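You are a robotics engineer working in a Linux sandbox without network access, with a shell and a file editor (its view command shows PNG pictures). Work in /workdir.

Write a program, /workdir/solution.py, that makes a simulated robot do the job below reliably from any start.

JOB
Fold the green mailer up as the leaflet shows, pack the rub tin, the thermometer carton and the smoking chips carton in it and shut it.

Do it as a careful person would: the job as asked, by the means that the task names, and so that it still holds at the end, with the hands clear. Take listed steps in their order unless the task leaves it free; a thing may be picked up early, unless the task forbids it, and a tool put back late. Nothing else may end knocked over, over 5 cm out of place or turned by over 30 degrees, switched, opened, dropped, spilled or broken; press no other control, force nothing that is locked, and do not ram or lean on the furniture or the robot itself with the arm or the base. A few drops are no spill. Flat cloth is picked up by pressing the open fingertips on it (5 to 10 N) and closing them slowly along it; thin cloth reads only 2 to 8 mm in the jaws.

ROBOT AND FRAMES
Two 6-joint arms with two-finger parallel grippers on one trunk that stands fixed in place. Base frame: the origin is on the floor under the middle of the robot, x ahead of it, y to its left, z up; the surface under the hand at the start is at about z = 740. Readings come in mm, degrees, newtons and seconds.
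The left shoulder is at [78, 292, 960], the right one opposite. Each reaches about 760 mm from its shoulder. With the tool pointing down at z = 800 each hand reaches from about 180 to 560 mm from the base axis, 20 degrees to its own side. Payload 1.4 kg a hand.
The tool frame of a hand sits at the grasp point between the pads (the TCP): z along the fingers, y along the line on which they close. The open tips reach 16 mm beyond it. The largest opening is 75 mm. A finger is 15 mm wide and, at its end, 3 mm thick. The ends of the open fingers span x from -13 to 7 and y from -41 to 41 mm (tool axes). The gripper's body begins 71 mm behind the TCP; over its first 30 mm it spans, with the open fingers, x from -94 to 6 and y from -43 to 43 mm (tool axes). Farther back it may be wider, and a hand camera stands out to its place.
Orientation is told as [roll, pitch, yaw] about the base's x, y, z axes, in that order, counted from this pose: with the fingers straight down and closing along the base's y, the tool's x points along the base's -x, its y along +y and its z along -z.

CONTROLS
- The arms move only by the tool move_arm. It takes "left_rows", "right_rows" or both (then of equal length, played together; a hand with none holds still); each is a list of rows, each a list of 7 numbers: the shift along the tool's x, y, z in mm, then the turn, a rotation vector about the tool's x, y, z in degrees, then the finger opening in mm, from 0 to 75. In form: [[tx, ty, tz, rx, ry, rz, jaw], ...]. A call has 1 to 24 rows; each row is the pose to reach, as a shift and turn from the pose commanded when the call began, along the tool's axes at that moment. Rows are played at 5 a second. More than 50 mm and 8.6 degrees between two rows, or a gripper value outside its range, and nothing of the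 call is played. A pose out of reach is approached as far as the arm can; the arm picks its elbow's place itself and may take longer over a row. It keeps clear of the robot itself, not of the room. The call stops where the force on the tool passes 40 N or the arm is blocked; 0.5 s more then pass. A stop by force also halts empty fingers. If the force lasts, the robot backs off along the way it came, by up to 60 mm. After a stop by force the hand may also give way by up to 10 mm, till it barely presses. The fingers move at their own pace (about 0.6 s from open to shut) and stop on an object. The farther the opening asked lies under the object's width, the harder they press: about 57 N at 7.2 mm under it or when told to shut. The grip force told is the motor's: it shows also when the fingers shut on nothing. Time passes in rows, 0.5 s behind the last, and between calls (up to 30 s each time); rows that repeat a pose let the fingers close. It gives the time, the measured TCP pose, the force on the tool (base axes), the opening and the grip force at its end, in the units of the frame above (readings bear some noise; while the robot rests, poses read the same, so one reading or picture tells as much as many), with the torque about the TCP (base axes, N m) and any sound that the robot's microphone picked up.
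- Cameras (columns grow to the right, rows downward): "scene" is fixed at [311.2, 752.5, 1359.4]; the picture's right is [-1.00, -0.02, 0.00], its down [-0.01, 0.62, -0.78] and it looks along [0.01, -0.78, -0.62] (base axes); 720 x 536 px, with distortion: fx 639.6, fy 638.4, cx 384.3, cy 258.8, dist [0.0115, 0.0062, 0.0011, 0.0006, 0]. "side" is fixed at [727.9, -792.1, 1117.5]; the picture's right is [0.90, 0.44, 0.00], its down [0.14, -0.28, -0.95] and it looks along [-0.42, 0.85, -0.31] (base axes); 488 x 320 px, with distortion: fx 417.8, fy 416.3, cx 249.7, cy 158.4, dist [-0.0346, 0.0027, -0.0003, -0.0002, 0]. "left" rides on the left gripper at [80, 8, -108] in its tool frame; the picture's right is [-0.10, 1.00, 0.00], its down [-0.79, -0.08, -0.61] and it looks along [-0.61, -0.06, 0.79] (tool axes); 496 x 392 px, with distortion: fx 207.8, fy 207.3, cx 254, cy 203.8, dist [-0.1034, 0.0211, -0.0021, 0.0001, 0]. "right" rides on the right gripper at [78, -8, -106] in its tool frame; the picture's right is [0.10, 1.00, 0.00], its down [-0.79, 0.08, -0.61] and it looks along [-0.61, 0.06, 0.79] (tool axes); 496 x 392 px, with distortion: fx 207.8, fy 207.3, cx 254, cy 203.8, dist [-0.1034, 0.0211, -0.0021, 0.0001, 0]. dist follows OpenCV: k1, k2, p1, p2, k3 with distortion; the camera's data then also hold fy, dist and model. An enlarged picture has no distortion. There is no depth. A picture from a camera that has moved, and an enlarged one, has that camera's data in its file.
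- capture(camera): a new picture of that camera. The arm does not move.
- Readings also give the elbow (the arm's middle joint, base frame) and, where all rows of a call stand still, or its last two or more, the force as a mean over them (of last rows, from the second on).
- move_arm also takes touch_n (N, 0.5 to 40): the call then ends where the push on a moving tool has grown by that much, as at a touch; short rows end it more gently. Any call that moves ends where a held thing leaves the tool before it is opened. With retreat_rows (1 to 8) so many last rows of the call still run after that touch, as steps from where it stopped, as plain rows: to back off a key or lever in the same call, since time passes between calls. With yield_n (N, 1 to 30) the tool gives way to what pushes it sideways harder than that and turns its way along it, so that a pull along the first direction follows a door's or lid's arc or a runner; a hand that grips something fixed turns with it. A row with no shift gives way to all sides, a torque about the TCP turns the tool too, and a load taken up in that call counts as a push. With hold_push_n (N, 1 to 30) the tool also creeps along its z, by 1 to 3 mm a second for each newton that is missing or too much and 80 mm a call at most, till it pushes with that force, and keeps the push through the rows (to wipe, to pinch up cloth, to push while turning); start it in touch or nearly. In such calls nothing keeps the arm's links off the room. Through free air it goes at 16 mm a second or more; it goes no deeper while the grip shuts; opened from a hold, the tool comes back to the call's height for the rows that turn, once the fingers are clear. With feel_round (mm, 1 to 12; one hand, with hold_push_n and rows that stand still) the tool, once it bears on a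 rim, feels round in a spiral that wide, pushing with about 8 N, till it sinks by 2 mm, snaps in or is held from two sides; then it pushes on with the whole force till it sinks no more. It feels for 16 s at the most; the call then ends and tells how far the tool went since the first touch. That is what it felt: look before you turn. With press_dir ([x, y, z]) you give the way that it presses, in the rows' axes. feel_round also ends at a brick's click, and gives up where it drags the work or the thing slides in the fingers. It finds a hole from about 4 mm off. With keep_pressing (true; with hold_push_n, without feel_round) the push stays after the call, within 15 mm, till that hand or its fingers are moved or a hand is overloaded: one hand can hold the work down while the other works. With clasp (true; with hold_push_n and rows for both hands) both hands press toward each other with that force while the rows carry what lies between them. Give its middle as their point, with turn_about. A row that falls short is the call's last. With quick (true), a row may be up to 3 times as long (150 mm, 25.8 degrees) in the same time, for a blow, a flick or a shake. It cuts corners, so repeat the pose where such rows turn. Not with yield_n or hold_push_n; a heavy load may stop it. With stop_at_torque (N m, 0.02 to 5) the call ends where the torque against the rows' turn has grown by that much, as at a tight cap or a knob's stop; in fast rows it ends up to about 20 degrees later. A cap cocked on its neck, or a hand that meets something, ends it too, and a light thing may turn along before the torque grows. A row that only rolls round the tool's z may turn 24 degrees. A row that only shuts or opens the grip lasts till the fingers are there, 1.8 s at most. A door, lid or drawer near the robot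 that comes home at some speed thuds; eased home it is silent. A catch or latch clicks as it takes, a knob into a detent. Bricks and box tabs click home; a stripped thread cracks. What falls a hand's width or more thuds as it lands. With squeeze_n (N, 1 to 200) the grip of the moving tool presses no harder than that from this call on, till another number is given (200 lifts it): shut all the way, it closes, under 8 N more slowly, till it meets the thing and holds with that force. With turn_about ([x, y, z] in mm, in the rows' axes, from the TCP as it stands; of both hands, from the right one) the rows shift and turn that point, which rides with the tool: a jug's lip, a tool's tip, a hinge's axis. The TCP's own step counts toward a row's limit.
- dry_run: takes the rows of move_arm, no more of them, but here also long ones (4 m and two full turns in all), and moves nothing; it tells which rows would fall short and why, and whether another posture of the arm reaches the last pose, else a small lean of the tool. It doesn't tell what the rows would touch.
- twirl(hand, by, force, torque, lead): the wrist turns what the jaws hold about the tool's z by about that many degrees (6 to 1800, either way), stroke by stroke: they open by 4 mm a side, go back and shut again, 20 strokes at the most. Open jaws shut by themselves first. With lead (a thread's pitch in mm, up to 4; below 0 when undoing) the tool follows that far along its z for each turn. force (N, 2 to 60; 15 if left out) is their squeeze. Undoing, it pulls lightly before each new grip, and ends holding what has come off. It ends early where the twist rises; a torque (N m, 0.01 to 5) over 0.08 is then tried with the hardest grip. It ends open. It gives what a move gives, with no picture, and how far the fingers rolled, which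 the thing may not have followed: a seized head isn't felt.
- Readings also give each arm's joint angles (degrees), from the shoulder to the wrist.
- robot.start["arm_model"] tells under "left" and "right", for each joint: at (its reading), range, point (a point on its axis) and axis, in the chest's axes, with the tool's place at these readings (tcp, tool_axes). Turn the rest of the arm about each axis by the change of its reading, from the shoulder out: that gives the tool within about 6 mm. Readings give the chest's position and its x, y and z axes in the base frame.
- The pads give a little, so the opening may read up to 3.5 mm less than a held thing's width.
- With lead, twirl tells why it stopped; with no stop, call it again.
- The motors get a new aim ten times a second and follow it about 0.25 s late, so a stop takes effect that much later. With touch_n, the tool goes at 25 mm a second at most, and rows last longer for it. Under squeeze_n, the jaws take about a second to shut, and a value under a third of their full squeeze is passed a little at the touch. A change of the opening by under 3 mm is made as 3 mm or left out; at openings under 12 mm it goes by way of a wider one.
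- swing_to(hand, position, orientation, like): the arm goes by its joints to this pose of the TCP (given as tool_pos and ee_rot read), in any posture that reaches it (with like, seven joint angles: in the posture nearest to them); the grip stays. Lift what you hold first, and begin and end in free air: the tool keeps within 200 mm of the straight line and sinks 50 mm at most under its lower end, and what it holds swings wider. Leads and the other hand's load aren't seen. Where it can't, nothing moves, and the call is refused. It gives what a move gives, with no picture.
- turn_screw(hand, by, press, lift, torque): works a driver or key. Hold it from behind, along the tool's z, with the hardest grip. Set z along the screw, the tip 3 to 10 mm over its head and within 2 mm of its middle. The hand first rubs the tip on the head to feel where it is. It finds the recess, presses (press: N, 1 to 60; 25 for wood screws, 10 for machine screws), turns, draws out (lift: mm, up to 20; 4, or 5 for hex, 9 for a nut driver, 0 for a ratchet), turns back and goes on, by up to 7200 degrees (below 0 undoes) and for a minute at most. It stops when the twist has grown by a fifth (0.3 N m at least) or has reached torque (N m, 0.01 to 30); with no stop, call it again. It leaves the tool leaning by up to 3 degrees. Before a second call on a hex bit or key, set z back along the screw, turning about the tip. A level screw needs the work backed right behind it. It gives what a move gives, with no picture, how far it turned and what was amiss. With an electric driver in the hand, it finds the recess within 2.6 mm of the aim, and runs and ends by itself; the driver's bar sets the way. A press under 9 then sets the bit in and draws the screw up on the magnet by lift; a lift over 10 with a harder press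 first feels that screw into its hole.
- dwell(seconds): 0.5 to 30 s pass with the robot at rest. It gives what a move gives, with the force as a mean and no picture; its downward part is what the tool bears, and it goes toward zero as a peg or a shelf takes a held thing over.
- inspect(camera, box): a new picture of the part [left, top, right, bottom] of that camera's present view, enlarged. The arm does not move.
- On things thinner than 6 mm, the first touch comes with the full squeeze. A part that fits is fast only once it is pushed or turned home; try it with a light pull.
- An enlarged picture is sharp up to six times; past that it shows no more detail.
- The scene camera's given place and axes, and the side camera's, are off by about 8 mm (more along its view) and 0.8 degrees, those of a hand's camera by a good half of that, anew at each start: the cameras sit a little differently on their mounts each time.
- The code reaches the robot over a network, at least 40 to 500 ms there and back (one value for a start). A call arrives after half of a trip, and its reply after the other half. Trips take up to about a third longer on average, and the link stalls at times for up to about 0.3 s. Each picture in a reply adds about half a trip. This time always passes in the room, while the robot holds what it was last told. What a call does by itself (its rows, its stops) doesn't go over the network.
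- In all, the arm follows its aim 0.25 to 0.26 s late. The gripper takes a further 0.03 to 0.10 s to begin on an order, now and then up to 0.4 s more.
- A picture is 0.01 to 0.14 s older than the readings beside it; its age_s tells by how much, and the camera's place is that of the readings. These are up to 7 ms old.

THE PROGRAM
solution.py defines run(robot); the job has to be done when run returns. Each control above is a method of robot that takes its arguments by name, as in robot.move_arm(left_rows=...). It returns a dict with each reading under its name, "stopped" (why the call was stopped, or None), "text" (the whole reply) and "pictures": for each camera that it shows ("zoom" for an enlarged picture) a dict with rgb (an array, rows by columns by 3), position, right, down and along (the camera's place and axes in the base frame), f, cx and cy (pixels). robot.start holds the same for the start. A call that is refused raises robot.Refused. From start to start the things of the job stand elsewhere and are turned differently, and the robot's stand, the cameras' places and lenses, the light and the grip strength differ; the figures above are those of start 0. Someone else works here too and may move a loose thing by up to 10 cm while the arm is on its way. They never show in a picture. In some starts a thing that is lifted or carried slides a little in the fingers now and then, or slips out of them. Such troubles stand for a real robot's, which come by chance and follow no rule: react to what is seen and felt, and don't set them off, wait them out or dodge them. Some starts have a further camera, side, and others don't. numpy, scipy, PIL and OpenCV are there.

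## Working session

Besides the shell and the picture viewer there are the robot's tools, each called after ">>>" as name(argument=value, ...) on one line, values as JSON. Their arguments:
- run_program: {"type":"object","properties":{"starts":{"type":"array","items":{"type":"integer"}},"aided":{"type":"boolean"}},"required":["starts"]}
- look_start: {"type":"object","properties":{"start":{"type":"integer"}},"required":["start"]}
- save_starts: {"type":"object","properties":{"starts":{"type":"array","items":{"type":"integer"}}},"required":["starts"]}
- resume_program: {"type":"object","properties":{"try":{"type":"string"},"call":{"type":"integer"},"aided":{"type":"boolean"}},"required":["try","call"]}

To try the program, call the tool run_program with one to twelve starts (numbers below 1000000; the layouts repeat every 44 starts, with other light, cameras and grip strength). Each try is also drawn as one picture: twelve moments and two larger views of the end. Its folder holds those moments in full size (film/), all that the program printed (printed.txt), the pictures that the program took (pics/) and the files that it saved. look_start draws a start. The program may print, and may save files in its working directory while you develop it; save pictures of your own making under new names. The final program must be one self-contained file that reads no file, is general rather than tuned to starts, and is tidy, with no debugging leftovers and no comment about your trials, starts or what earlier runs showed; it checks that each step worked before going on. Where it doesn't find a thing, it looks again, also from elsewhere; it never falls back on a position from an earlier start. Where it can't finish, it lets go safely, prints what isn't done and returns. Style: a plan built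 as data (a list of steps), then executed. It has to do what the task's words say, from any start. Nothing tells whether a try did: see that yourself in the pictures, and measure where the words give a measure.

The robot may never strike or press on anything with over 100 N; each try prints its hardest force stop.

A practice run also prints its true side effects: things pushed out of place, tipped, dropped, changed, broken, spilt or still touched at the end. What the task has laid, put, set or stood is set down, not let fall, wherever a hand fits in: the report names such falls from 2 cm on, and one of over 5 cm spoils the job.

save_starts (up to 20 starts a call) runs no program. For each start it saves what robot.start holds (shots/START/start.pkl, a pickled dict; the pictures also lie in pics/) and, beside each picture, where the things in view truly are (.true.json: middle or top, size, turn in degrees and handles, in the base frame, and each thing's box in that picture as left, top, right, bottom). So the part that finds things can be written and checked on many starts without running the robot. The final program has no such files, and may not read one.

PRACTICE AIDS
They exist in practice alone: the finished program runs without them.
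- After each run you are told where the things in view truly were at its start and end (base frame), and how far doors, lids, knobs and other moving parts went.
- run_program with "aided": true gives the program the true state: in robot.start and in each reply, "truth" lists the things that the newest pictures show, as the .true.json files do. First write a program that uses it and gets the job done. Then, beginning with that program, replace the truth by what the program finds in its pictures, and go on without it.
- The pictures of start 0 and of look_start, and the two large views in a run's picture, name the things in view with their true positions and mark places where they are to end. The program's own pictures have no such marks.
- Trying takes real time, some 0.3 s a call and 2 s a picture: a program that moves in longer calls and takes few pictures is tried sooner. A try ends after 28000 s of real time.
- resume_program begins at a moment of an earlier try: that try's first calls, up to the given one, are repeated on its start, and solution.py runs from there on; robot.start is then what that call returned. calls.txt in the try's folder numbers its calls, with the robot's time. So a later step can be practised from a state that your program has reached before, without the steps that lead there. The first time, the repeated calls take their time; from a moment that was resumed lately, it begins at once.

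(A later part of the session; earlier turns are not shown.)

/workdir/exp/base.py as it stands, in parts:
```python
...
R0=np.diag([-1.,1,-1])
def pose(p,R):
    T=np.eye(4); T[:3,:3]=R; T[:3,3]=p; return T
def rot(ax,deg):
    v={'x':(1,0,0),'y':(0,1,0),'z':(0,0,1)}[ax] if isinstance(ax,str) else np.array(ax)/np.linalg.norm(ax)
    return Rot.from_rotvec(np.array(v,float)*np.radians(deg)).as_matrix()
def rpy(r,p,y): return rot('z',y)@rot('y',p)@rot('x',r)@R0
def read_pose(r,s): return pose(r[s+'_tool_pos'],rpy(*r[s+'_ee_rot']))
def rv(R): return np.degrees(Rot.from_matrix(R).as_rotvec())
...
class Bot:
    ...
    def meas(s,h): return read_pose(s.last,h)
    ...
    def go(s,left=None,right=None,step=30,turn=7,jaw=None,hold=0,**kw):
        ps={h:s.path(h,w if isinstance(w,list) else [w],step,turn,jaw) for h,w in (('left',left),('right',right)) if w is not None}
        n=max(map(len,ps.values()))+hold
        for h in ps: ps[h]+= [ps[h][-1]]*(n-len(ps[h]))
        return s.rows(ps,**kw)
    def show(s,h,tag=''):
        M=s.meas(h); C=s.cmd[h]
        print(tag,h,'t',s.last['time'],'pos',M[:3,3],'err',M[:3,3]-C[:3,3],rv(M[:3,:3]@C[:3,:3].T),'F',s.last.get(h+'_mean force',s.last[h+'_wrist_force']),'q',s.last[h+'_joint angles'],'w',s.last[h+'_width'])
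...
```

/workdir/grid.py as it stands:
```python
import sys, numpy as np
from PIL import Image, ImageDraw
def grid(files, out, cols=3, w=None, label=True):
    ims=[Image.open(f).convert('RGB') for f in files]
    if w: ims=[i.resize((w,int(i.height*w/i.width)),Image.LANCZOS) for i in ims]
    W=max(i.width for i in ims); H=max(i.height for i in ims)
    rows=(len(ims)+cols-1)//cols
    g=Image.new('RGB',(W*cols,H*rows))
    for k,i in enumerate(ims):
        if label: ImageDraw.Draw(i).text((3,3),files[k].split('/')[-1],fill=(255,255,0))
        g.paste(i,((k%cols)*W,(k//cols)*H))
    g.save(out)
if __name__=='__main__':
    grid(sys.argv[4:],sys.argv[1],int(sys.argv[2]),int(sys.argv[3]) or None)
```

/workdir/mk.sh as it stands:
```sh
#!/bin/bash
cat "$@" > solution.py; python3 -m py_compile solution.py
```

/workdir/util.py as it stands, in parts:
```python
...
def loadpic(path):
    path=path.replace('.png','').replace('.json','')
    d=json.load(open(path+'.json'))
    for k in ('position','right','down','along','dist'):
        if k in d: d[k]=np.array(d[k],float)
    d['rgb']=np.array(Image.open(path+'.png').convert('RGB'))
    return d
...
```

```bash
cd /workdir; head -16 runs/006_start16/printed.txt | cut -c1-220; cat > tmp5.py <<'E'
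import pickle,numpy as np
exec(open('exp/base.py').read())
for run in ['006_start16','006_start60']:
    st,data=pickle.load(open(f'runs/{run}/cal.pkl','rb'))
    seen=0
    for d in data:
        ex=[l for l in d['r']['text'].split('\n') if not l.startswith(('left_','right_','chest','time','left joints','right joints'))]
        if ex and seen<5: print(ex); seen+=1
    def fk(m,q):
        T=np.eye(4)
        for i in range(7):
            if not np.any(m['axis'][i]): continue
            R=rot(m['axis'][i],q[i]-m['at'][i]); p=np.array(m['point'][i]); T=T@pose(p-R@p,R)
        u,_,vt=np.linalg.svd(np.array(m['tool_axes']).T)
        T=T@pose(m['tcp'],u@vt); T[2,3]+=960; return T
    E=[]
    for d in data:
        h=d['h']; T=fk(st['arm_model'][h],d['r'][h+'_joint angles']); M=read_pose(d['r'],h)
        E.append([*(M[:3,3]-T[:3,3]),*rv(M[:3,:3]@T[:3,:3].T)])
    print(np.round(np.mean(E,0),2),np.round(np.std(E,0),2))
    for h in ('left','right'):
        m=st['arm_model'][h]
        # canonical: all joints at zero
        T=np.eye(4); q=[0,0,0,90,90,90,0]
        for i in range(7):
            if not np.any(m['axis'][i]): continue
            p=np.array(m['point'][i]); print(h,i,T[:3,:3]@p+T[:3,3],np.round(T[:3,:3]@m['axis'][i],3).tolist(),m['range'][i])
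            R=rot(m['axis'][i],q[i]-m['at'][i]); T=T@pose(p-R@p,R)
        print(fk(m,q)[:3].tolist() and np.round(fk(m,q)[:3],2).tolist())
E
python3 tmp5.py
```

```text
 right t 4.4 pos [407.1 -30.4 858.9] err [-44.8 -13.9  37.7] [6.1 1.9 2.6] F [-4.0, -2.7, -0.9] q [40.6, 62.1, 0.0, 39.4, 87.4, 108.3, 48.1] w 75.0
dict_keys(['stopped', 'text', 'taken', 'truth', 'pictures'])
 right t 7.2 pos [383.2  29.3 835.6] err [-48.4 -14.7  45.1] [5.6 1.7 1.8] F [-2.18, -0.76, 0.06] q [36.3, 61.1, 0.0, 49.4, 70.6, 68.1, 17.7] w 75.0
 right t 9.0 pos [419.6  21.  877.2] err [-78.6 -10.3   1.6] [10.5 -8.4 27.5] F [4.4, 2.5, 1.4] q [30.8, 70.2, 0.0, 24.0, 88.2, 66.2, 37.6] w 75.0
 right t 10.2 pos [414.7   9.3 871.1] err [-20.4  96.2 -17.6] [ -4.2   5.8 -51.6] F [6.6, 4.3, -0.5] q [30.4, 69.4, 0.0, 27.1, 88.0, 66.3, 30.8] w 75.0
 right t 11.4 pos [444.3  12.5 855.8] err [-78.5 -34.2  60.3] [ 10.7  26.4 -14.1] F [1.7, 1.0, 0.3] q [30.2, 73.7, 0.0, 19.5, 86.3, 72.5, 40.1] w 75.0
 right t 12.8 pos [412.3 -30.5 862.5] err [-36.   50.9  34.2] [ 10.8  12.8 -39. ] F [-10.1, -3.0, -0.6] q [27.5, 65.2, 0.0, 37.3, 86.6, 69.1, 24.4] w 75.0
 right t 14.0 pos [411.8 -27.1 867.7] err [  9.2  16.  -18.2] [24.9 10.7  2.1] F [-9.2, -4.8, -1.6] q [27.6, 65.0, 0.0, 36.6, 87.4, 69.1, 28.1] w 75.0
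 right t 14.9 pos [414.4 -28.9 865.1] err [-71.6  85.8  60.6] [ 13.7   1.8 -46.6] F [-4.3, -2.8, 0.4] q [27.5, 66.0, 0.0, 35.2, 87.7, 69.1, 25.0] w 75.0
 right t 16.1 pos [418.   -3.9 869. ] err [ 59.8 -43.3  74. ] [ 17.   15.1 -19.9] F [-1.7, -0.7, 0.3] q [29.6, 68.0, 0.0, 29.7, 87.8, 69.3, 32.3] w 75.0
 right t 18.1 pos [460.  -86.9 901.9] err [ 48.7 -73.   36.9] [ 16.9  15.4 -20.1] F [5.82, 2.04, 1.2] q [20.6, 52.1, 0.0, 49.0, 76.6, 75.6, 23.8] w 75.0
 right t 19.5 pos [451.2 -87.3 882.8] err [ 34.5 -56.1  75.7] [17.  -6.3 -3.8] F [-3.9, -0.9, -0.4] q [19.0, 62.4, 0.0, 37.2, 87.6, 71.2, 28.8] w 75.0
 right t 22.9 pos [ 474.7 -159.9  929.7] err [ 25.2 -75.6  56.6] [17.6 -5.9 -4.6] F [4.05, 1.65, 1.22] q [23.1, 27.1, 0.0, 83.2, 49.4, 95.1, -25.7] w 75.0
 right t 25.1 pos [431.  -85.1 909.6] err [ 34.7 -64.8  74. ] [17.1 -6.4 -4.1] F [-2.4, -1.58, -0.56] q [25.8, 36.4, 0.0, 72.2, 61.0, 79.7, 3.4] w 75.0
 right t 26.5 pos [490.4 -71.  945.2] err [ -29.5 -104.    58.5] [ 5.5 -7.8 -9.3] F [3.0, 1.9, -1.3] q [20.5, 63.3, 0.0, 17.6, 89.4, 65.7, -6.3] w 75.0
 right t 28.9 pos [337.5 -53.2 916.7] err [-25.7 -80.2  35. ] [ 6.1 -8.3 -9. ] F [0.17, -0.28, -1.13] q [29.6, 19.1, 0.0, 100.1, 48.0, 70.8, 33.2] w 75.0
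['right hand out of reach, approached as far as the arm can: row 8 (row 8: joint 4 at its end (1 is at the shoulder); short by 30.0 mm and 3.0 degrees)']
['right hand out of reach, approached as far as the arm can: row 5 (row 5: joint 4 at its end (1 is at the shoulder); short by 16.0 mm and 7.0 degrees)']
['right hand out of reach, approached as far as the arm can: row 2 (row 2: joint 4 at its end (1 is at the shoulder); short by 9.0 mm and 7.0 degrees)']
['right hand out of reach, approached as far as the arm can: row 2 (row 2: joint 4 at its end (1 is at the shoulder); short by 9.0 mm and 3.0 degrees)']
['right hand out of reach, approached as far as the arm can: row 3 (row 3: joint 4 at its end (1 is at the shoulder); short by 24.0 mm and 7.0 degrees)']
[ 0.   0.   0.1  0.  -0.  -0. ] [0.2 0.2 0.2 0.1 0.1 0.1]
left 0 [ 60.  300.  -40.9] [0.0, 0.0, -1.0] [-148.0, 173.0]
left 1 [ 80. 300.   0.] [-0.0, 1.0, 0.0] [-88.0, 118.0]
left 3 [ 80.  299.9 264.1] [-0.0, 1.0, -0.0] [2.0, 175.0]
left 4 [325. 300. 324.] [-0.0, 1.0, -0.0] [-88.0, 88.0]
left 5 [364.5 300.  250. ] [1.0, 0.0, -0.0] [2.0, 178.0]
left 6 [325.  300.  214.7] [0.0, 0.0, 1.0] [-118.0, 118.0]
[[-1.0, 0.0, -0.0, 280.94], [0.0, 1.0, -0.0, 299.93], [0.0, -0.0, -1.0, 1043.73]]
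right 0 [  60.  -300.   -40.9] [0.0, 0.0, 1.0] [-148.0, 173.0]
right 1 [  80.  -299.9    0. ] [0.0, 1.0, 0.0] [-88.0, 118.0]
right 3 [  80. -300.  264.] [0.0, 1.0, -0.0] [2.0, 175.0]
right 4 [ 325. -300.  324.] [0.0, 1.0, 0.0] [-88.0, 88.0]
right 5 [ 364.4 -300.   250. ] [-1.0, 0.0, 0.0] [2.0, 178.0]
right 6 [ 325.  -300.1  214.7] [-0.0, 0.0, -1.0] [-118.0, 118.0]
[[-1.0, 0.0, -0.0, 280.98], [0.0, 1.0, 0.0, -300.02], [0.0, 0.0, -1.0, 1043.69]]
['right hand out of reach, approached as far as the arm can: row 5 (row 5: joint 4 at its end (1 is at the shoulder); short by 11.0 mm and 2.0 degrees)']
['right hand out of reach, approached as far as the arm can: row 9 (row 9: joint 4 at its end (1 is at the shoulder); short by 3.0 mm and 2.0 degrees)']
['left hand out of reach, approached as far as the arm can: row 4 (row 4: joint 4 at its end (1 is at the shoulder); short by 10.0 mm and 3.0 degrees)']
['left hand out of reach, approached as far as the arm can: row 5 (row 5: joint 4 at its end (1 is at the shoulder); short by 20.0 mm and 4.0 degrees)']
['left hand out of reach, approached as far as the arm can: row 6 (row 6: joint 4 at its end (1 is at the shoulder); short by 24.0 mm and 6.0 degrees)']
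[-0.  -0.  -0.1  0.  -0.  -0. ] [0.2 0.2 0.3 0.  0.1 0.1]
left 0 [ 60.  300.  -40.9] [0.0, 0.0, -1.0] [-148.0, 173.0]
left 1 [ 80. 300.   0.] [-0.0, 1.0, 0.0] [-88.0, 118.0]
left 3 [ 79.9 300.  264. ] [-0.0, 1.0, 0.0] [2.0, 175.0]
left 4 [324.9 300.  324. ] [-0.0, 1.0, 0.0] [-88.0, 88.0]
left 5 [364.5 300.  250. ] [1.0, 0.0, 0.0] [2.0, 178.0]
left 6 [325.  300.  214.7] [-0.0, 0.0, 1.0] [-118.0, 118.0]
[[-1.0, -0.0, 0.0, 281.02], [-0.0, 1.0, -0.0, 299.99], [-0.0, -0.0, -1.0, 1043.68]]
right 0 [  60.  -300.   -40.9] [0.0, 0.0, 1.0] [-148.0, 173.0]
right 1 [  80.  -299.9    0. ] [-0.0, 1.0, 0.0] [-88.0, 118.0]
right 3 [  80. -300.  264.] [-0.0, 1.0, -0.0] [2.0, 175.0]
right 4 [ 325.  -299.9  324. ] [-0.0, 1.0, -0.0] [-88.0, 88.0]
right 5 [ 364.5 -300.   250. ] [-1.0, -0.0, -0.0] [2.0, 178.0]
right 6 [ 325.  -299.9  214.7] [0.0, -0.0, -1.0] [-118.0, 118.0]
[[-1.0, -0.0, 0.0, 281.02], [-0.0, 1.0, -0.0, -299.95], [-0.0, -0.0, -1.0, 1043.73]]
```

```bash
cd /workdir
ls runs/006_start60/pics/*_right.png | sed -n 2,7p > /tmp/l; ls runs/006_start60/pics/*_left.png | sed -n 2,7p >> /tmp/l; python3 grid.py v/a.png 4 0 $(cat /tmp/l)
```

```text
(no output)
```

View /workdir/v/a.png

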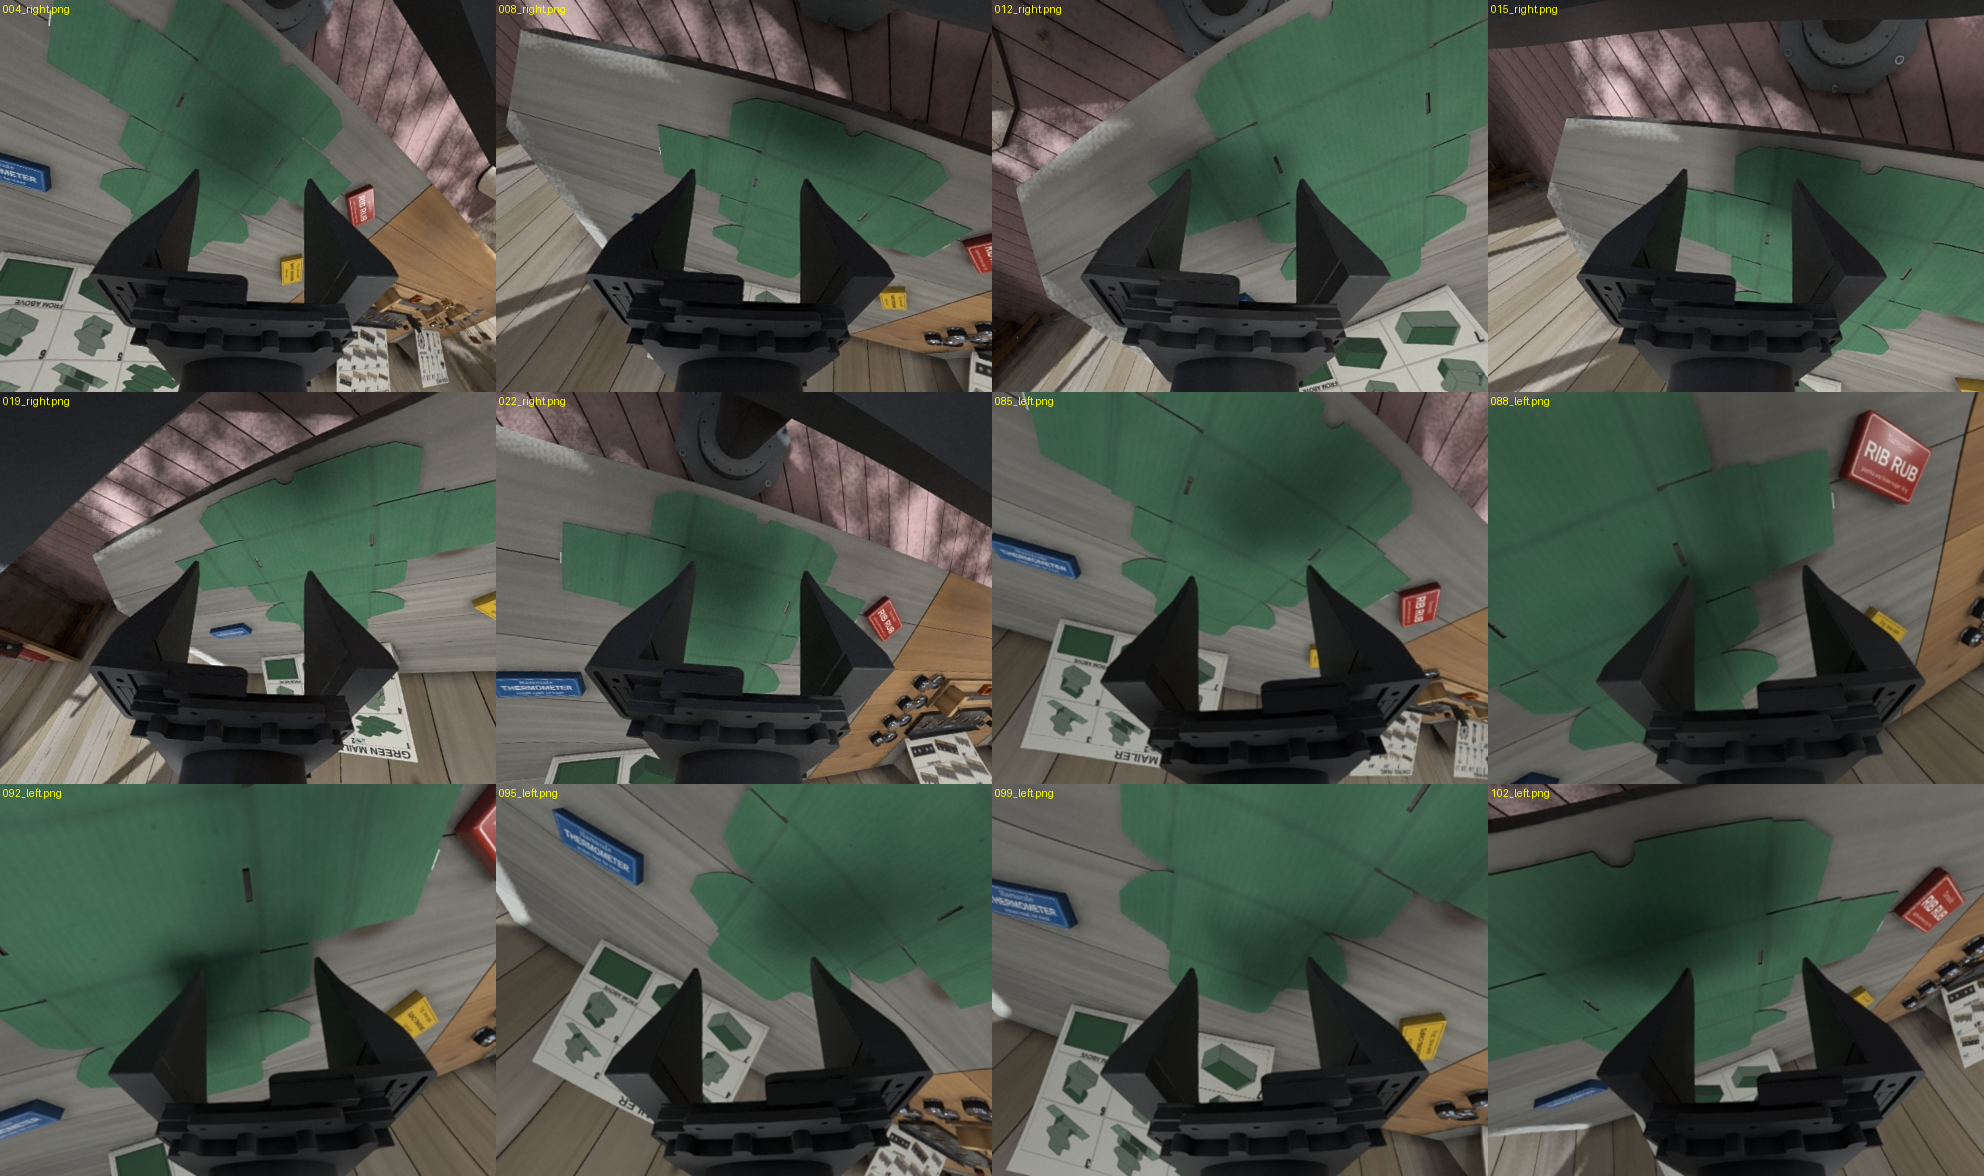

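```bash
cd /workdir; cat > exp/kin.py <<'E'
SG={'left':1,'right':-1}
LIM=np.array([[-148,173],[-88,118],[2,175],[-88,88],[2,178],[-118,118]],float)
def chain(h):
    s=SG[h]
    pts=np.array([[60,300*s,919],[80,300*s,960],[80,300*s,1224],[325,300*s,1284],[325,300*s,1210],[325,300*s,1210]],float)
    axs=np.array([[0,0,-s],[0,1,0],[0,1,0],[0,1,0],[s,0,0],[0,0,s]],float)
    return pts,axs
Q0=np.array([0,0,90,0,90,0.]); Q0[3]=90
def rotm(a,deg):
    t=np.radians(deg); K=np.array([[0,-a[2],a[1]],[a[2],0,-a[0]],[-a[1],a[0],0]])
    return np.eye(3)+np.sin(t)*K+(1-np.cos(t))*K@K
def fk(h,q,frames=False):
    pts,axs=chain(h); T=np.eye(4); F=[]
    for p,a,d in zip(pts,axs,np.array(q)-Q0):
        F.append((T[:3,:3]@p+T[:3,3],T[:3,:3]@a))
        R=rotm(a,d); T=T@pose(p-R@p,R)
    T=T@pose([281,300*SG[h],1043.7],R0)
    return (T,F) if frames else T
def ik(h,T):
    s=SG[h]; R=T[:3,:3]; W=T[:3,3]+R@np.array([-44,0,-166.3])
    v=W[:2]-[60,300*s]; az=np.arctan2(v[1],v[0]); u=np.array([np.cos(az),np.sin(az),0]); n=np.array([-u[1],u[0],0])
    z=R[:,2]; d=np.array([z@u,z[2]]); d/=np.linalg.norm(d)
    J=np.array([np.hypot(*v)-20,W[2]-960])-74*d
    L1,L2=264,np.hypot(245,60); D=np.linalg.norm(J)
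    c=(L1*L1+D*D-L2*L2)/(2*L1*D)
    if abs(c)>1: return None
    a1=np.arctan2(J[1],J[0])+np.arccos(c); E=L1*np.array([np.cos(a1),np.sin(a1)])
    a2=np.arctan2(*(J-E)[::-1])-np.arctan2(60,245)
    q2=90-np.degrees(a1); q3=90-np.degrees(a2)-q2
    q4=np.degrees(a2)-np.degrees(np.arctan2(d[1],d[0])); q4=(q4+180)%360-180
    q5=90+s*np.degrees(np.arcsin(z@n))
    q=np.array([-s*np.degrees(az),q2,q3,q4,q5,0.])
    Rr=fk(h,q)[:3,:3].T@R
    q[5]=-s*np.degrees(np.arctan2(Rr[1,0],Rr[0,0]))
    return q
def margin(h,T):
    q=ik(h,T)
    return -99 if q is None else float(min((q-LIM[:,0]).min(),(LIM[:,1]-q).min()))
def joints(r,h): return np.array(r[h+'_joint angles'])[[0,1,3,4,5,6]]
E
cat > exp/vis.py <<'E'
from scipy.optimize import least_squares
from scipy.spatial import cKDTree
from scipy import ndimage as ndi
HALF=[(0,-112.6),(4,-113.4),(7.4,-115.6),(9.7,-119),(10.5,-123),(91,-123),(91,-121.3),(112.6,-119.6),(137.5,-105.5),(137.5,-59),(133.8,-55.1),(133.8,-53),(165.4,-53),(165.4,-49.2),(240.5,-45.9),(240.5,45.9),(165.4,49.2),(165.4,53),(133.8,53),(133.8,55.1),(137.5,59),(137.5,105.5),(112.6,119.6),(91,121.3),(91,123.7),(82.8,123.7),(82.8,125.4),(96.7,128.4),(110.4,134.8),(127.8,148.7),(144.2,168.8),(144.2,194.8),(83,217),(83,223.7),(77.8,223.7),(77.2,268.4),(75.7,276),(71.4,282.7),(65,287),(57.3,288.6),(0,288.6)]
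OUT=np.array(HALF+[(-x,y) for x,y in HALF[-2:0:-1]],float)
def dense(poly,step):
    P=[];N=[]
    for a,b in zip(poly,np.roll(poly,-1,0)):
        L=np.linalg.norm(b-a); k=max(1,int(round(L/step))); t=(b-a)/L
        for i in range(k): P.append(a+(b-a)*(i+.5)/k); N.append([t[1],-t[0]])
    return np.array(P),np.array(N)
def camK(p):
    return np.array([[p['f'],0,p['cx']],[0,p.get('fy',p['f']),p['cy']],[0,0,1.]]), np.array(p.get('dist',np.zeros(5)),float)
def camT(p):
    u,_,vt=np.linalg.svd(np.stack([p['right'],p['down'],p['along']],1)); return pose(p['position'],u@vt)
def project(p,T,P):
    K,d=camK(p); Q=(np.asarray(P,float).reshape(-1,3)-T[:3,3])@T[:3,:3]
    z=np.maximum(Q[:,2],1); x,y=Q[:,0]/z,Q[:,1]/z; r2=np.minimum(x*x+y*y,4)
    k=1+d[0]*r2+d[1]*r2*r2+d[4]*r2**3
    xd=x*k+2*d[2]*x*y+d[3]*(r2+2*x*x); yd=y*k+d[2]*(r2+2*y*y)+2*d[3]*x*y
    return np.stack([K[0,0]*xd+K[0,2],K[1,1]*yd+K[1,2]],1)
def rays(p,uv):
    K,d=camK(p)
    x=cv2.undistortPointsIter(np.asarray(uv,float).reshape(-1,1,2),K,d,None,None,(3,30,1e-9)).reshape(-1,2)
    return np.c_[x,np.ones(len(x))]
def greenness(rgb):
    f=cv2.GaussianBlur(rgb.astype(np.float32),(0,0),0.7)
    return (f[...,1]-0.75*f[...,0]-0.25*f[...,2])/(f.sum(2)/3+20)
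def twist(x): return pose(x[:3],Rot.from_rotvec(np.radians(x[3:6])).as_matrix())
def edge_points(p):
    g=greenness(p['rgb']); m=(g>0.2).astype(np.uint8)
    cs,_=cv2.findContours(m,cv2.RETR_EXTERNAL,cv2.CHAIN_APPROX_NONE)
    cs=[c[:,0] for c in cs if cv2.contourArea(c)>1500]
    if not cs: return np.zeros((0,2)),np.zeros((0,2))
    uv=np.vstack(cs).astype(float); H,W=m.shape
    uv=uv[(uv[:,0]>3)&(uv[:,1]>3)&(uv[:,0]<W-4)&(uv[:,1]<H-4)]
    sm=cv2.GaussianBlur(m.astype(np.float32),(0,0),2); gy,gx=np.gradient(sm)
    at=lambda im,q: ndi.map_coordinates(im,[q[...,1],q[...,0]],order=1,mode='nearest')
    n=-np.stack([at(gx,uv),at(gy,uv)],1); n/=np.linalg.norm(n,axis=1,keepdims=True)+1e-9
    f=p['rgb'].astype(np.float32); lin=f[...,1]-0.75*f[...,0]-0.25*f[...,2]; lum=f.mean(2)
    ts=np.arange(-3,3.01,.5); q=uv[:,None]+ts[None,:,None]*n[:,None]
    pr=at(lin,q); hi=pr[:,:2].mean(1); lo=pr[:,-2:].mean(1)
    fr=np.clip((pr-lo[:,None])/np.maximum(hi-lo,1)[:,None],0,1)
    off=-3.25+0.5*fr.sum(1)
    ok=(at(lum,uv+5*n)>0.62*at(lum,uv-4*n))&(hi-lo>6)
    return (uv+off[:,None]*n)[ok],n[ok]
OP,ON=dense(OUT,1.0); OT=cKDTree(OP)
def fit_cam(p,T0,scales=(40,20,8,3,1.2,0.7)):
    uv,n=edge_points(p); d=rays(p,uv); d2=rays(p,uv+n); T=T0.copy()
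    def hit(T,d):
        w=d@T[:3,:3].T; t=(3-T[2,3])/np.minimum(w[:,2],-1e-3); return T[:2,3]+w[:,:2]*t[:,None],t
    for s in scales:
        for it in range(4):
            P,t=hit(T,d); nn=hit(T,d2)[0]-P
            tg=np.c_[-n[:,1],n[:,0]]; tt=hit(T,rays(p,uv+tg))[0]-P; nrm=np.c_[tt[:,1],-tt[:,0]]; nrm*=np.sign((nrm*nn).sum(1))[:,None]; nrm/=np.linalg.norm(nrm,axis=1,keepdims=True)+1e-9
            dd,ii=cKDTree(np.c_[OP,ON*s]).query(np.c_[P,nrm*s])
            mmpx=np.maximum(np.abs((nn*nrm).sum(1)),1e-3)
            ok=(t<700)&((nrm*ON[ii]).sum(1)>0.6)&(np.linalg.norm(P-OP[ii],axis=1)<3*s*np.maximum(mmpx,1)+1)
            if ok.sum()<30: return T,0,None
            def res(x):
                Q,_=hit(T@twist(x),d[ok]); return ((Q-OP[ii[ok]])*ON[ii[ok]]).sum(1)/mmpx[ok]
            r0=res(np.zeros(6)); J=np.stack([(res(np.eye(6)[k]*1e-3)-r0)/1e-3 for k in range(6)],1)
            w=1/(1+(r0/s)**2); A=J.T@(J*w[:,None]); 
            x=-np.linalg.solve(A+np.diag([1,1,1,9,9,9])*s*s*0.02,J.T@(w*r0)); T=T@twist(x)
    inl=np.abs(r0)<1.0
    return T,int(inl.sum()),dict(A=A,rms=float(np.std(r0[inl])),n=len(uv),uv=uv,P=hit(T,d[ok])[0],ii=ii[ok],r=r0,mmpx=mmpx[ok])
E
cat > tmp6.py <<'E'
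import sys
for f in ('base','kin','vis'): exec(open(f'exp/{f}.py').read())
from PIL import Image
res={}
for run in ['006_start60','006_start16']:
    st,data=pickle.load(open(f'runs/{run}/cal.pkl','rb'))
    B=pose([384.4,6.2,740],rot('z',-92.4)); ims=[]; out=[]
    for k,d in enumerate(data):
        h=d['h']; q=joints(d['r'],h); M=read_pose(d['r'],h)
        if k in(0,30): print(q,ik(h,M),np.abs(fk(h,q)-M).max())
        p=d['pic']; T0=np.linalg.inv(B)@camT(p)
        T,n,info=fit_cam(p,T0)
        E=np.linalg.inv(T0)@T
        tcp=B@T@np.linalg.inv(camT(p))@M
        if run=='006_start60' and k%2==0: print(h,n,info and (info['n'],round(info['rms'],2)),'tcp err',tcp[:3,3]-M[:3,3],rv(tcp[:3,:3]@M[:3,:3].T))
        out.append(dict(h=h,q=q,T=T,n=n,info=info,M=M,C=camT(p),r=d['r']))
        im=p['rgb'].copy()
        for u in project(p,T,np.c_[OP,np.full(len(OP),3)])[::3]:
            if 0<=u[0]<495 and 0<=u[1]<391: im[int(u[1]+.5),int(u[0]+.5)]=(255,0,255)
        ims.append(im)
    res[run]=out
    if run=='006_start60': Image.fromarray(np.vstack([np.hstack(ims[r*12:r*12+12:3]) for r in range(3)])).save('v/a.png')
pickle.dump(res,open('fit1.pkl','wb'))
E
time python3 tmp6.py
```

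```text
[38.6 48.  45.6 87.9 81.2 12.5] [38.6 48.1 45.6 87.9 81.2 12.5] 0.26862179025806654
right 738 (937, 0.24) tcp err [0.1 6.2 0.9] [ 1.  -2.2  2.1]
right 650 (743, 0.27) tcp err [2.6 1.1 1.8] [ 0.7 -2.3  2. ]
right 756 (782, 0.22) tcp err [-1.1  4.8  0.3] [ 0.7 -0.9  1.6]
right 621 (719, 0.24) tcp err [ 3.5  2.9 -2. ] [ 1.4 -1.8  1.6]
right 837 (860, 0.27) tcp err [-0.2  7.3 -0.3] [ 0.5 -0.9  1.8]
right 691 (883, 0.25) tcp err [ 3.1  5.5 -1.4] [ 1.4 -2.2  1.7]
right 411 (422, 0.24) tcp err [-0.6  5.1  1.1] [ 0.9 -1.3  1.7]
right 473 (482, 0.24) tcp err [-1.1  1.6  4.9] [ 0.1 -1.7  2. ]
right 610 (645, 0.28) tcp err [ 0.2 -0.2  2.6] [ 0.6 -2.1  2. ]
right 683 (696, 0.25) tcp err [-1.2 -2.5  4.7] [-0.2 -2.7  2. ]
right 537 (561, 0.32) tcp err [ 1.4  3.2 -0.8] [ 0.9 -0.8  1.2]
left 726 (745, 0.29) tcp err [ 3.5 -6.   0.3] [-1.4 -1.5 -0.2]
left 636 (752, 0.23) tcp err [ 4.7 -5.3 -5.4] [-1.3 -2.  -0.1]
left 578 (792, 0.22) tcp err [ 22.2 -14.5  21.1] [-2.9 -6.2 -0.5]
left 701 (744, 0.23) tcp err [ 13.1 -13.9  16.1] [-3.6 -5.  -0.5]
[ 43.6  31.8  97.3  33.1 108.9  24. ] [ 43.6  31.8  97.3  33.1 108.9  24. ] 0.3518020009355496
left 626 (635, 0.2) tcp err [ 3.1 -8.8  1.1] [-1.2 -1.7 -0.2]
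left 505 (518, 0.23) tcp err [ 4.4 -5.6  1.2] [-1.4 -1.5 -0.4]
left 611 (639, 0.24) tcp err [ 1.4 -3.6 -5.8] [-1.3 -2.  -0.1]
left 627 (701, 0.22) tcp err [ 3.7 -6.2 -4.4] [-1.8 -0.9  0.3]
left 571 (626, 0.33) tcp err [ 2.4 -8.3  5.6] [-1.1 -1.3 -0.3]
left 676 (698, 0.26) tcp err [ -1.9 -11.3   1.3] [-1.3 -2.  -0.3]
left 691 (740, 0.28) tcp err [ -0.7 -10.4   0.7] [-1.3 -1.7 -0.2]
[ 40.6  62.1  39.4  87.4 108.3  48.1] [ 40.6  62.   39.5  87.3 108.3  48.1] 0.13931358227921464
[25.4 26.2 95.3 66.2 78.2 58.7] [25.4 26.2 95.3 66.2 78.1 58.8] 0.29388235116539363
real	0m5.505s
user	0m5.344s
sys	0m0.314s
```

```bash
cd /workdir; cat > tmp7.py <<'E'
for f in ('base','kin','vis'): exec(open(f'exp/{f}.py').read())
res=pickle.load(open('fit1.pkl','rb'))
np.set_printoptions(precision=2)
def gtorque(h,q):
    T,F=fk(h,q,True)
    masses=[(1,0.5*(F[1][0]+F[2][0]),1.2),(2,0.5*(F[2][0]+F[3][0]),0.9),(3,F[3][0]*.4+F[4][0]*.6,0.45),(4,F[4][0],0.4),(5,T[:3,3]+T[:3,:3]@[-40,0,-100],0.7)]
    return np.array([sum(np.cross(c-F[i][0],[0,0,-9.81*m])@F[i][1]/1000 for j,c,m in masses if j>=i) for i in range(6)])
for run,out in res.items():
  for h in ('right','left'):
    D=[o for o in out if o['h']==h]
    if run=='006_start16' and h=='left': D=D[:-4]
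    prev=None
    for o in D:
        o['dir']=np.sign(o['q']-prev) if prev is not None else np.zeros(6); prev=o['q']; o['g']=gtorque(h,o['q'])
    D=[o for o in D if o['info'] and o['n']>400]
    X=np.linalg.inv(D[0]['M'])@D[0]['C']
    B=pose([384.4,6.2,740],rot('z',-92.4))
    def model(x,o,lv):
        q=o['q']+x[:6]
        if lv>=1: q=q+x[15:21]*o['g']
        if lv>=2: q=q+x[21:27]*o['dir']
        if lv>=3: q=q+x[27:33]*np.tanh(o['g']/0.1)
        return fk(h,q)@(np.linalg.inv(fk(h,o['q']))@o['M'])@X@twist(x[6:12])
    def r(x,lv):
        Bx=B@twist([x[12],x[13],0,0,0,x[14]]); R=[]
        for o in D:
            E=np.linalg.inv(model(x,o,lv)@np.linalg.inv(X))@Bx@o['T']@np.linalg.inv(X)
            R+=[*E[:3,3],*(rv(E[:3,:3])*3)]
        return np.r_[R,x[:6]/3,x[6:9]/4,x[9:12]/.4,x[12:14]/.5,x[14]/.2,x[15:21]/3,x[21:33]/1]
    for lv in range(4):
        s=least_squares(r,np.zeros(33),args=(lv,),loss='soft_l1'); R=s.fun[:len(D)*6].reshape(-1,6)/[1,1,1,3,3,3]
        print(run,h,lv,'mad',np.median(np.abs(R),0)*1.48,'max',np.abs(R).max(0))
    x=s.x; print('  off',x[:6],'cam',x[6:12],'B',x[12:15],'\n  g',x[15:21],'dir',x[21:27],'sg',x[27:33]); 
print(np.array([o['g'] for o in D[:6]]))
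E
python3 tmp7.py
```

```text
006_start60 right 0 mad [0.75 0.95 1.55 0.19 0.19 0.38] max [2.95 1.35 2.59 0.47 0.36 0.58]
006_start60 right 1 mad [0.81 0.73 0.83 0.2  0.22 0.35] max [3.49 1.05 1.83 0.52 0.43 0.5 ]
006_start60 right 2 mad [0.81 0.64 0.77 0.19 0.21 0.25] max [2.75 1.41 1.83 0.48 0.38 0.46]
006_start60 right 3 mad [0.72 0.65 0.81 0.23 0.22 0.19] max [2.78 1.52 1.84 0.52 0.38 0.36]
  off [ 0.31 -2.07  1.37 -2.21 -0.09 -1.78] cam [ 2.06  2.71  0.05 -0.45 -0.2  -0.27] B [-0.38  2.18  0.31] 
  g [ 0.    0.15 -0.04  0.66 -0.49  0.76] dir [-0.11 -0.07 -0.01  0.04  0.01  0.02] sg [-0.   -0.19  0.14  0.01  0.28  1.4 ]
006_start60 left 0 mad [2.08 2.19 2.29 0.23 0.26 0.45] max [27.98 23.24 19.56  3.89  3.77  1.41]
006_start60 left 1 mad [2.01 2.44 1.89 0.18 0.18 0.32] max [27.94 23.22 19.46  3.92  3.73  1.39]
006_start60 left 2 mad [2.16 2.24 1.7  0.38 0.32 0.29] max [27.28 23.19 19.06  3.5   3.61  1.22]
006_start60 left 3 mad [1.86 3.39 1.27 0.58 0.65 0.42] max [25.62 21.76 18.77  3.44  3.35  0.91]
  off [ 0.22 -1.6   3.21 -3.06 -0.47 -0.91] cam [-4.97  1.28  3.68 -0.19  0.15  0.27] B [ 0.21  2.21 -0.82] 
  g [ 0.    0.08 -0.4  -4.74  1.48  0.09] dir [-0.04 -0.44 -0.68 -1.34 -0.01 -0.13] sg [ 0.   -0.16  0.25  1.72 -0.39  0.1 ]
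006_start16 right 0 mad [0.83 1.12 1.61 0.27 0.25 0.18] max [12.7   6.64 15.53  0.92  3.    1.59]
006_start16 right 1 mad [0.6  1.29 1.39 0.31 0.17 0.17] max [13.06  6.76 16.01  0.88  3.23  1.7 ]
006_start16 right 2 mad [0.53 1.07 1.03 0.24 0.18 0.17] max [12.73  6.32 15.26  0.78  3.    1.59]
006_start16 right 3 mad [0.53 0.97 1.02 0.22 0.18 0.16] max [12.88  6.33 15.27  0.78  3.03  1.56]
  off [ 0.46 -2.24  0.62 -1.59  0.14 -1.76] cam [ 4.51 -3.12 -4.52 -0.1   0.23  0.04] B [-0.32  1.37  0.46] 
  g [-0.    0.15 -0.03  0.46  0.81  0.6 ] dir [-0.08 -0.12  0.11  0.01  0.01 -0.05] sg [ 0.   -0.2   0.07  0.03  0.11  0.86]
006_start16 left 0 mad [1.26 0.99 0.89 0.22 0.12 0.27] max [13.48 11.19 20.91  3.2   3.97  0.46]
006_start16 left 1 mad [1.35 0.84 0.93 0.15 0.13 0.26] max [13.24 11.31 21.38  3.22  4.16  0.52]
006_start16 left 2 mad [1.   0.8  1.   0.19 0.14 0.14] max [13.69 10.77 21.39  3.21  4.13  0.4 ]
006_start16 left 3 mad [1.5  0.63 1.2  0.18 0.11 0.14] max [12.93 10.25 21.58  3.04  4.03  0.39]
  off [-0.   -1.75 -0.19 -3.05 -0.32  0.17] cam [-1.   -0.04 -0.49 -0.39 -0.31 -0.19] B [ 0.34  7.31 -0.16] 
  g [-0.    0.09  0.3  -0.79  0.25  0.48] dir [-0.05 -0.05  0.02 -0.05  0.01 -0.07] sg [ 0.   -0.17 -0.02  0.45  0.23  0.61]
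[[ 0.    8.48  4.4   0.07  0.21 -0.01]
 [ 0.   11.86  4.98  0.08  0.06 -0.  ]
 [ 0.   11.7   4.4  -0.46 -0.05  0.  ]
 [ 0.   10.32  4.73 -0.17  0.04  0.  ]
 [ 0.   12.39  4.73 -0.18 -0.02  0.  ]
 [ 0.    8.3   4.95  0.12  0.01 -0.  ]]
```

```bash
cd /workdir
cat > exp/e2.py <<'E'
def run(robot):
    b=Bot(robot); p=robot.start['pictures']['scene']; C=camT(p)
    h='right'; P=np.array([330,-150,900.])
    v=P-C[:3,3]; v/=np.linalg.norm(v)
    b.go(left=pose([300,330,1000],rpy(0,0,0)))
    out=[]
    for name,ax,sg in (('y+',1,1),('y-',1,-1),('x+',0,1),('x-',0,-1),('z-',2,-1)):
        best=None
        for a in range(0,360,5):
            e=np.cross(v,[0,0,1]); e/=np.linalg.norm(e); e=rot(v,a)@e
            R=np.zeros((3,3)); R[:,ax]=sg*v; R[:,(ax+1)%3]=e; R[:,(ax+2)%3]=np.cross(sg*v,e)
            T=pose(P,R); m=margin(h,T)
            if R[2,2]<-0.1 and m>3 and (best is None or m>best[0]): best=(m,T)
        if best is None: print(name,'no'); continue
        T=best[1]; e=Rot.from_matrix(T[:3,:3]@R0).as_euler('xyz',degrees=True)
        try: b.last=robot.swing_to(hand=h,position=list(P),orientation=list(e))
        except robot.Refused as x: print(name,x); continue
        b.cmd[h]=T
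        for j in (75,0):
            b.go(right=T,jaw=j,hold=3); b.show(h,name)
            u=project(p,C,P+T[:3,:3]@[-10,0,-55])[0]
            r=robot.inspect(camera='scene',box=[int(u[0]-140),int(u[1]-105),int(u[0]+140),int(u[1]+105)])
            out.append((name,j,b.meas(h),r['pictures']['zoom']))
    robot.inspect(camera='right',box=[170,120,350,262])
    b.go(right=b.cmd[h],jaw=75,hold=3)
    robot.inspect(camera='right',box=[170,120,350,262])
    pickle.dump(out,open('f.pkl','wb'))
E
./mk.sh exp/base.py exp/kin.py exp/vis.py exp/e2.py
```

```text
(no output)
```

>>> run_program(starts=[6])

```text
start 6: the program ran to its end; ended at 30 s after 24 calls; force stops 1, the hardest at 50 N; side effects: none; picture: runs/007_start6/film.png
truly, at the start (base frame, mm): green mailer middle [299.0, -128.0, 741.0], turned -100.0 degrees; rub tin middle [225.0, 258.0, 748.0], turned 180.0 degrees; green mailer inside top [303.0, -129.0, 743.0], turned -100.0 degrees; thermometer carton middle [543.0, -355.0, 748.0], turned 59.0 degrees; smoking chips carton middle [447.0, 323.0, 748.0], turned -173.0 degrees; green mailer left inner wall middle [335.0, 74.0, 741.0], turned to -0.0 degrees (shut 90.0, open 0.0); green mailer left wall top middle [328.0, 37.0, 741.0], turned to -0.0 degrees (shut 90.0, open 0.0); green mailer left outer wall middle [322.0, -1.0, 741.0], turned to -0.0 degrees (shut 90.0, open 0.0); green mailer left front ear middle [235.0, -2.0, 741.0], turned to -0.0 degrees (shut 90.0, open 0.0); green mailer back wall middle [385.0, -144.0, 741.0], turned to -0.0 degrees (shut 90.0, open 0.0); green mailer front wall middle [214.0, -113.0, 741.0], turned to 0.0 degrees (shut 90.0, open 0.0); green mailer left back ear middle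 [403.0, -32.0, 741.0], turned to 0.0 degrees (shut 90.0, open 0.0); green mailer right outer wall middle [276.0, -255.0, 741.0], turned to -0.0 degrees (shut 90.0, open 0.0); green mailer right back ear middle [363.0, -254.0, 741.0], turned to 0.0 degrees (shut 90.0, open 0.0); green mailer right front ear middle [195.0, -224.0, 741.0], turned to -0.0 degrees (shut 90.0, open 0.0); green mailer lid middle [469.0, -159.0, 741.0], turned to -0.0 degrees (shut 90.0, open 0.0)
truly, at the end (base frame, mm): green mailer middle [299.0, -128.0, 741.0], turned -100.0 degrees; rub tin middle [225.0, 258.0, 748.0], turned 180.0 degrees; green mailer inside top [303.0, -129.0, 743.0], turned -100.0 degrees; thermometer carton middle [543.0, -355.0, 748.0], turned 59.0 degrees; smoking chips carton middle [447.0, 323.0, 748.0], turned -173.0 degrees; green mailer back wall middle [385.0, -144.0, 741.0], turned to -0.0 degrees (shut 90.0, open 0.0); green mailer front wall middle [214.0, -113.0, 741.0], turned to 0.0 degrees (shut 90.0, open 0.0); green mailer right outer wall middle [276.0, -255.0, 741.0], turned to -0.0 degrees (shut 90.0, open 0.0); green mailer right back ear middle [363.0, -254.0, 741.0], turned to 0.0 degrees (shut 90.0, open 0.0); green mailer right front ear middle [195.0, -224.0, 741.0], turned to -0.0 degrees (shut 90.0, open 0.0); green mailer right wall top middle [269.0, -294.0, 741.0], turned to -0.0 degrees (shut 90.0, open 0.0); green mailer left back ear middle [403.0, -32.0, 741.0], turned to 0.0 degrees (shut 90.0, open 0.0); green mailer left outer wall middle [322.0, -1.0, 741.0], turned to -0.0 degrees (shut 90.0, open 0.0); green mailer lid middle [469.0, -159.0, 741.0], turned to -0.0 degrees (shut 90.0, open 0.0); green mailer left front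 ear middle [235.0, -2.0, 741.0], turned to -0.0 degrees (shut 90.0, open 0.0); green mailer right lid wing middle [449.0, -265.0, 741.0], turned to 0.0 degrees (shut 90.0, open 0.0)
truly, parts that move: green mailer left inner wall turns from 90 (shut) to 0 (open) degrees: -0 at the start, -0 to -0 on the way, -0 at the end; green mailer left wall top turns from 90 (shut) to 0 (open) degrees: -0 at the start, -0 to -0 on the way, -0 at the end; green mailer left outer wall turns from 90 (shut) to 0 (open) degrees: -0 at the start, -0 to -0 on the way, -0 at the end; green mailer left front ear turns from 90 (shut) to 0 (open) degrees: -0 at the start, -0 to -0 on the way, -0 at the end; green mailer back wall turns from 90 (shut) to 0 (open) degrees: -0 at the start, -0 to -0 on the way, -0 at the end; green mailer front wall turns from 90 (shut) to 0 (open) degrees: 0 at the start, 0 to 0 on the way, 0 at the end; green mailer left back ear turns from 90 (shut) to 0 (open) degrees: 0 at the start, 0 to 0 on the way, 0 at the end; green mailer right outer wall turns from 90 (shut) to 0 (open) degrees: -0 at the start, -0 to -0 on the way, -0 at the end
y+ right t 5.2 pos [ 331.6 -147.8  901.9] err [1.6 2.2 1.9] [ 0.6 -0.   0.1] F [0.08, -0.44, 0.78] q [54.0, 23.4, 0.0, 110.3, 56.9, 151.7, 50.8] w 74.9
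y+ right t 7.5 pos [ 329.8 -150.5  900.3] err [-0.2 -0.5  0.3] [ 0.1  0.1 -0. ] F [0.06, -1.32, 0.43] q [54.0, 23.6, 0.0, 110.6, 57.2, 151.8, 51.2] w 0.0
y- right t 11.9 pos [ 330.1 -150.4  900.7] err [ 0.1 -0.4  0.7] [ 0.1 -0.3 -0.2] F [-0.19, -1.34, 0.24] q [55.4, 28.3, 0.0, 107.8, 76.5, 129.5, -110.8] w 74.9
y- right t 14.2 pos [ 330.  -150.7  899.9] err [ 0.  -0.7 -0.1] [-0.1 -0.2 -0.1] F [-0.23, -0.91, 0.23] q [55.4, 28.5, 0.0, 107.8, 76.6, 129.5, -110.9] w 0.0
x+ right t 18.7 pos [ 314.3 -214.9  896.9] err [-15.7 -64.9  -3.1] [-60.7  38.7  13.2] F [0.1, 0.41, 1.52] q [51.2, -3.1, 0.0, 147.8, 12.5, 158.1, 36.1] w 74.9
x+ right t 21.3 pos [ 314.1 -214.6  896.7] err [-15.9 -64.6  -3.3] [-60.4  38.6  13.2] F [-0.03, -0.26, 1.74] q [51.2, -3.2, 0.0, 147.8, 12.6, 158.0, 36.3] w 0.0
x- right t 25.0 pos [ 330.2 -150.3  900.2] err [ 0.2 -0.3  0.2] [ 0.1 -0.1 -0.1] F [0.1, -0.51, 0.24] q [59.1, 32.6, 0.0, 112.6, 55.2, 150.5, -28.5] w 74.4
x- right t 27.3 pos [ 330.2 -150.4  900.5] err [ 0.2 -0.4  0.5] [ 0.1 -0.2 -0.1] F [0.2, 0.27, -0.11] q [59.1, 32.6, 0.0, 112.5, 55.3, 150.5, -28.3] w 0.0
z- no
```

```bash
cd /workdir; cat > tmp8.py <<'E'
for f in ('base','kin','vis'): exec(open(f'exp/{f}.py').read())
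from PIL import Image
out=pickle.load(open('runs/007_start6/f.pkl','rb')); ims=[]; S=3
for name,j,M,p in out:
    if name in('x+',) or (name=='y-' and j==0) or (name=='y+' and j==75): continue
    a=np.arange(-115,105,1/S); z=np.arange(-180,30,1/S); A,Z=np.meshgrid(a,z)
    y0=0 if j==0 else (-38 if name=='y+' else 38)
    P=np.stack([A,0*A+y0,Z],-1) if name[0]=='y' else np.stack([0*A+6,A,Z],-1)
    uv=project(p,camT(p),P.reshape(-1,3)@M[:3,:3].T+M[:3,3]).astype(np.float32).reshape(*A.shape,2)
    im=cv2.remap(p['rgb'],uv[...,0],uv[...,1],cv2.INTER_CUBIC); im=(255*(im/255.)**0.55).astype(np.uint8)
    for x in range(-100,101,20):
        for zz in range(-180,30,20): cv2.circle(im,((x+115)*S,(zz+180)*S),1,(255,0,0),-1)
        cv2.putText(im,str(x),((x+115)*S-10,12),0,.4,(255,255,0))
    for zz in range(-160,30,20): cv2.putText(im,str(zz),(0,(zz+180)*S+4),0,.4,(255,255,0))
    ims.append(im)
import glob
f=sorted(glob.glob('runs/007_start6/pics/*zoom.png'))[-2:]
ims+=[(255*(np.array(Image.open(x).convert('RGB').resize((660,630)))/255.)**.55).astype(np.uint8) for x in f]
Image.fromarray(np.vstack([np.hstack(ims[:3]),np.hstack(ims[3:6])])).save('v/a.png')
E
python3 tmp8.py; cat runs/007_start6/calls.txt | sed -n 12,16p
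```

```text
12 16.6 s swing_to
13 18.7 s move_arm
14 19.0 s inspect
15 21.3 s move_arm
16 21.6 s inspect
```

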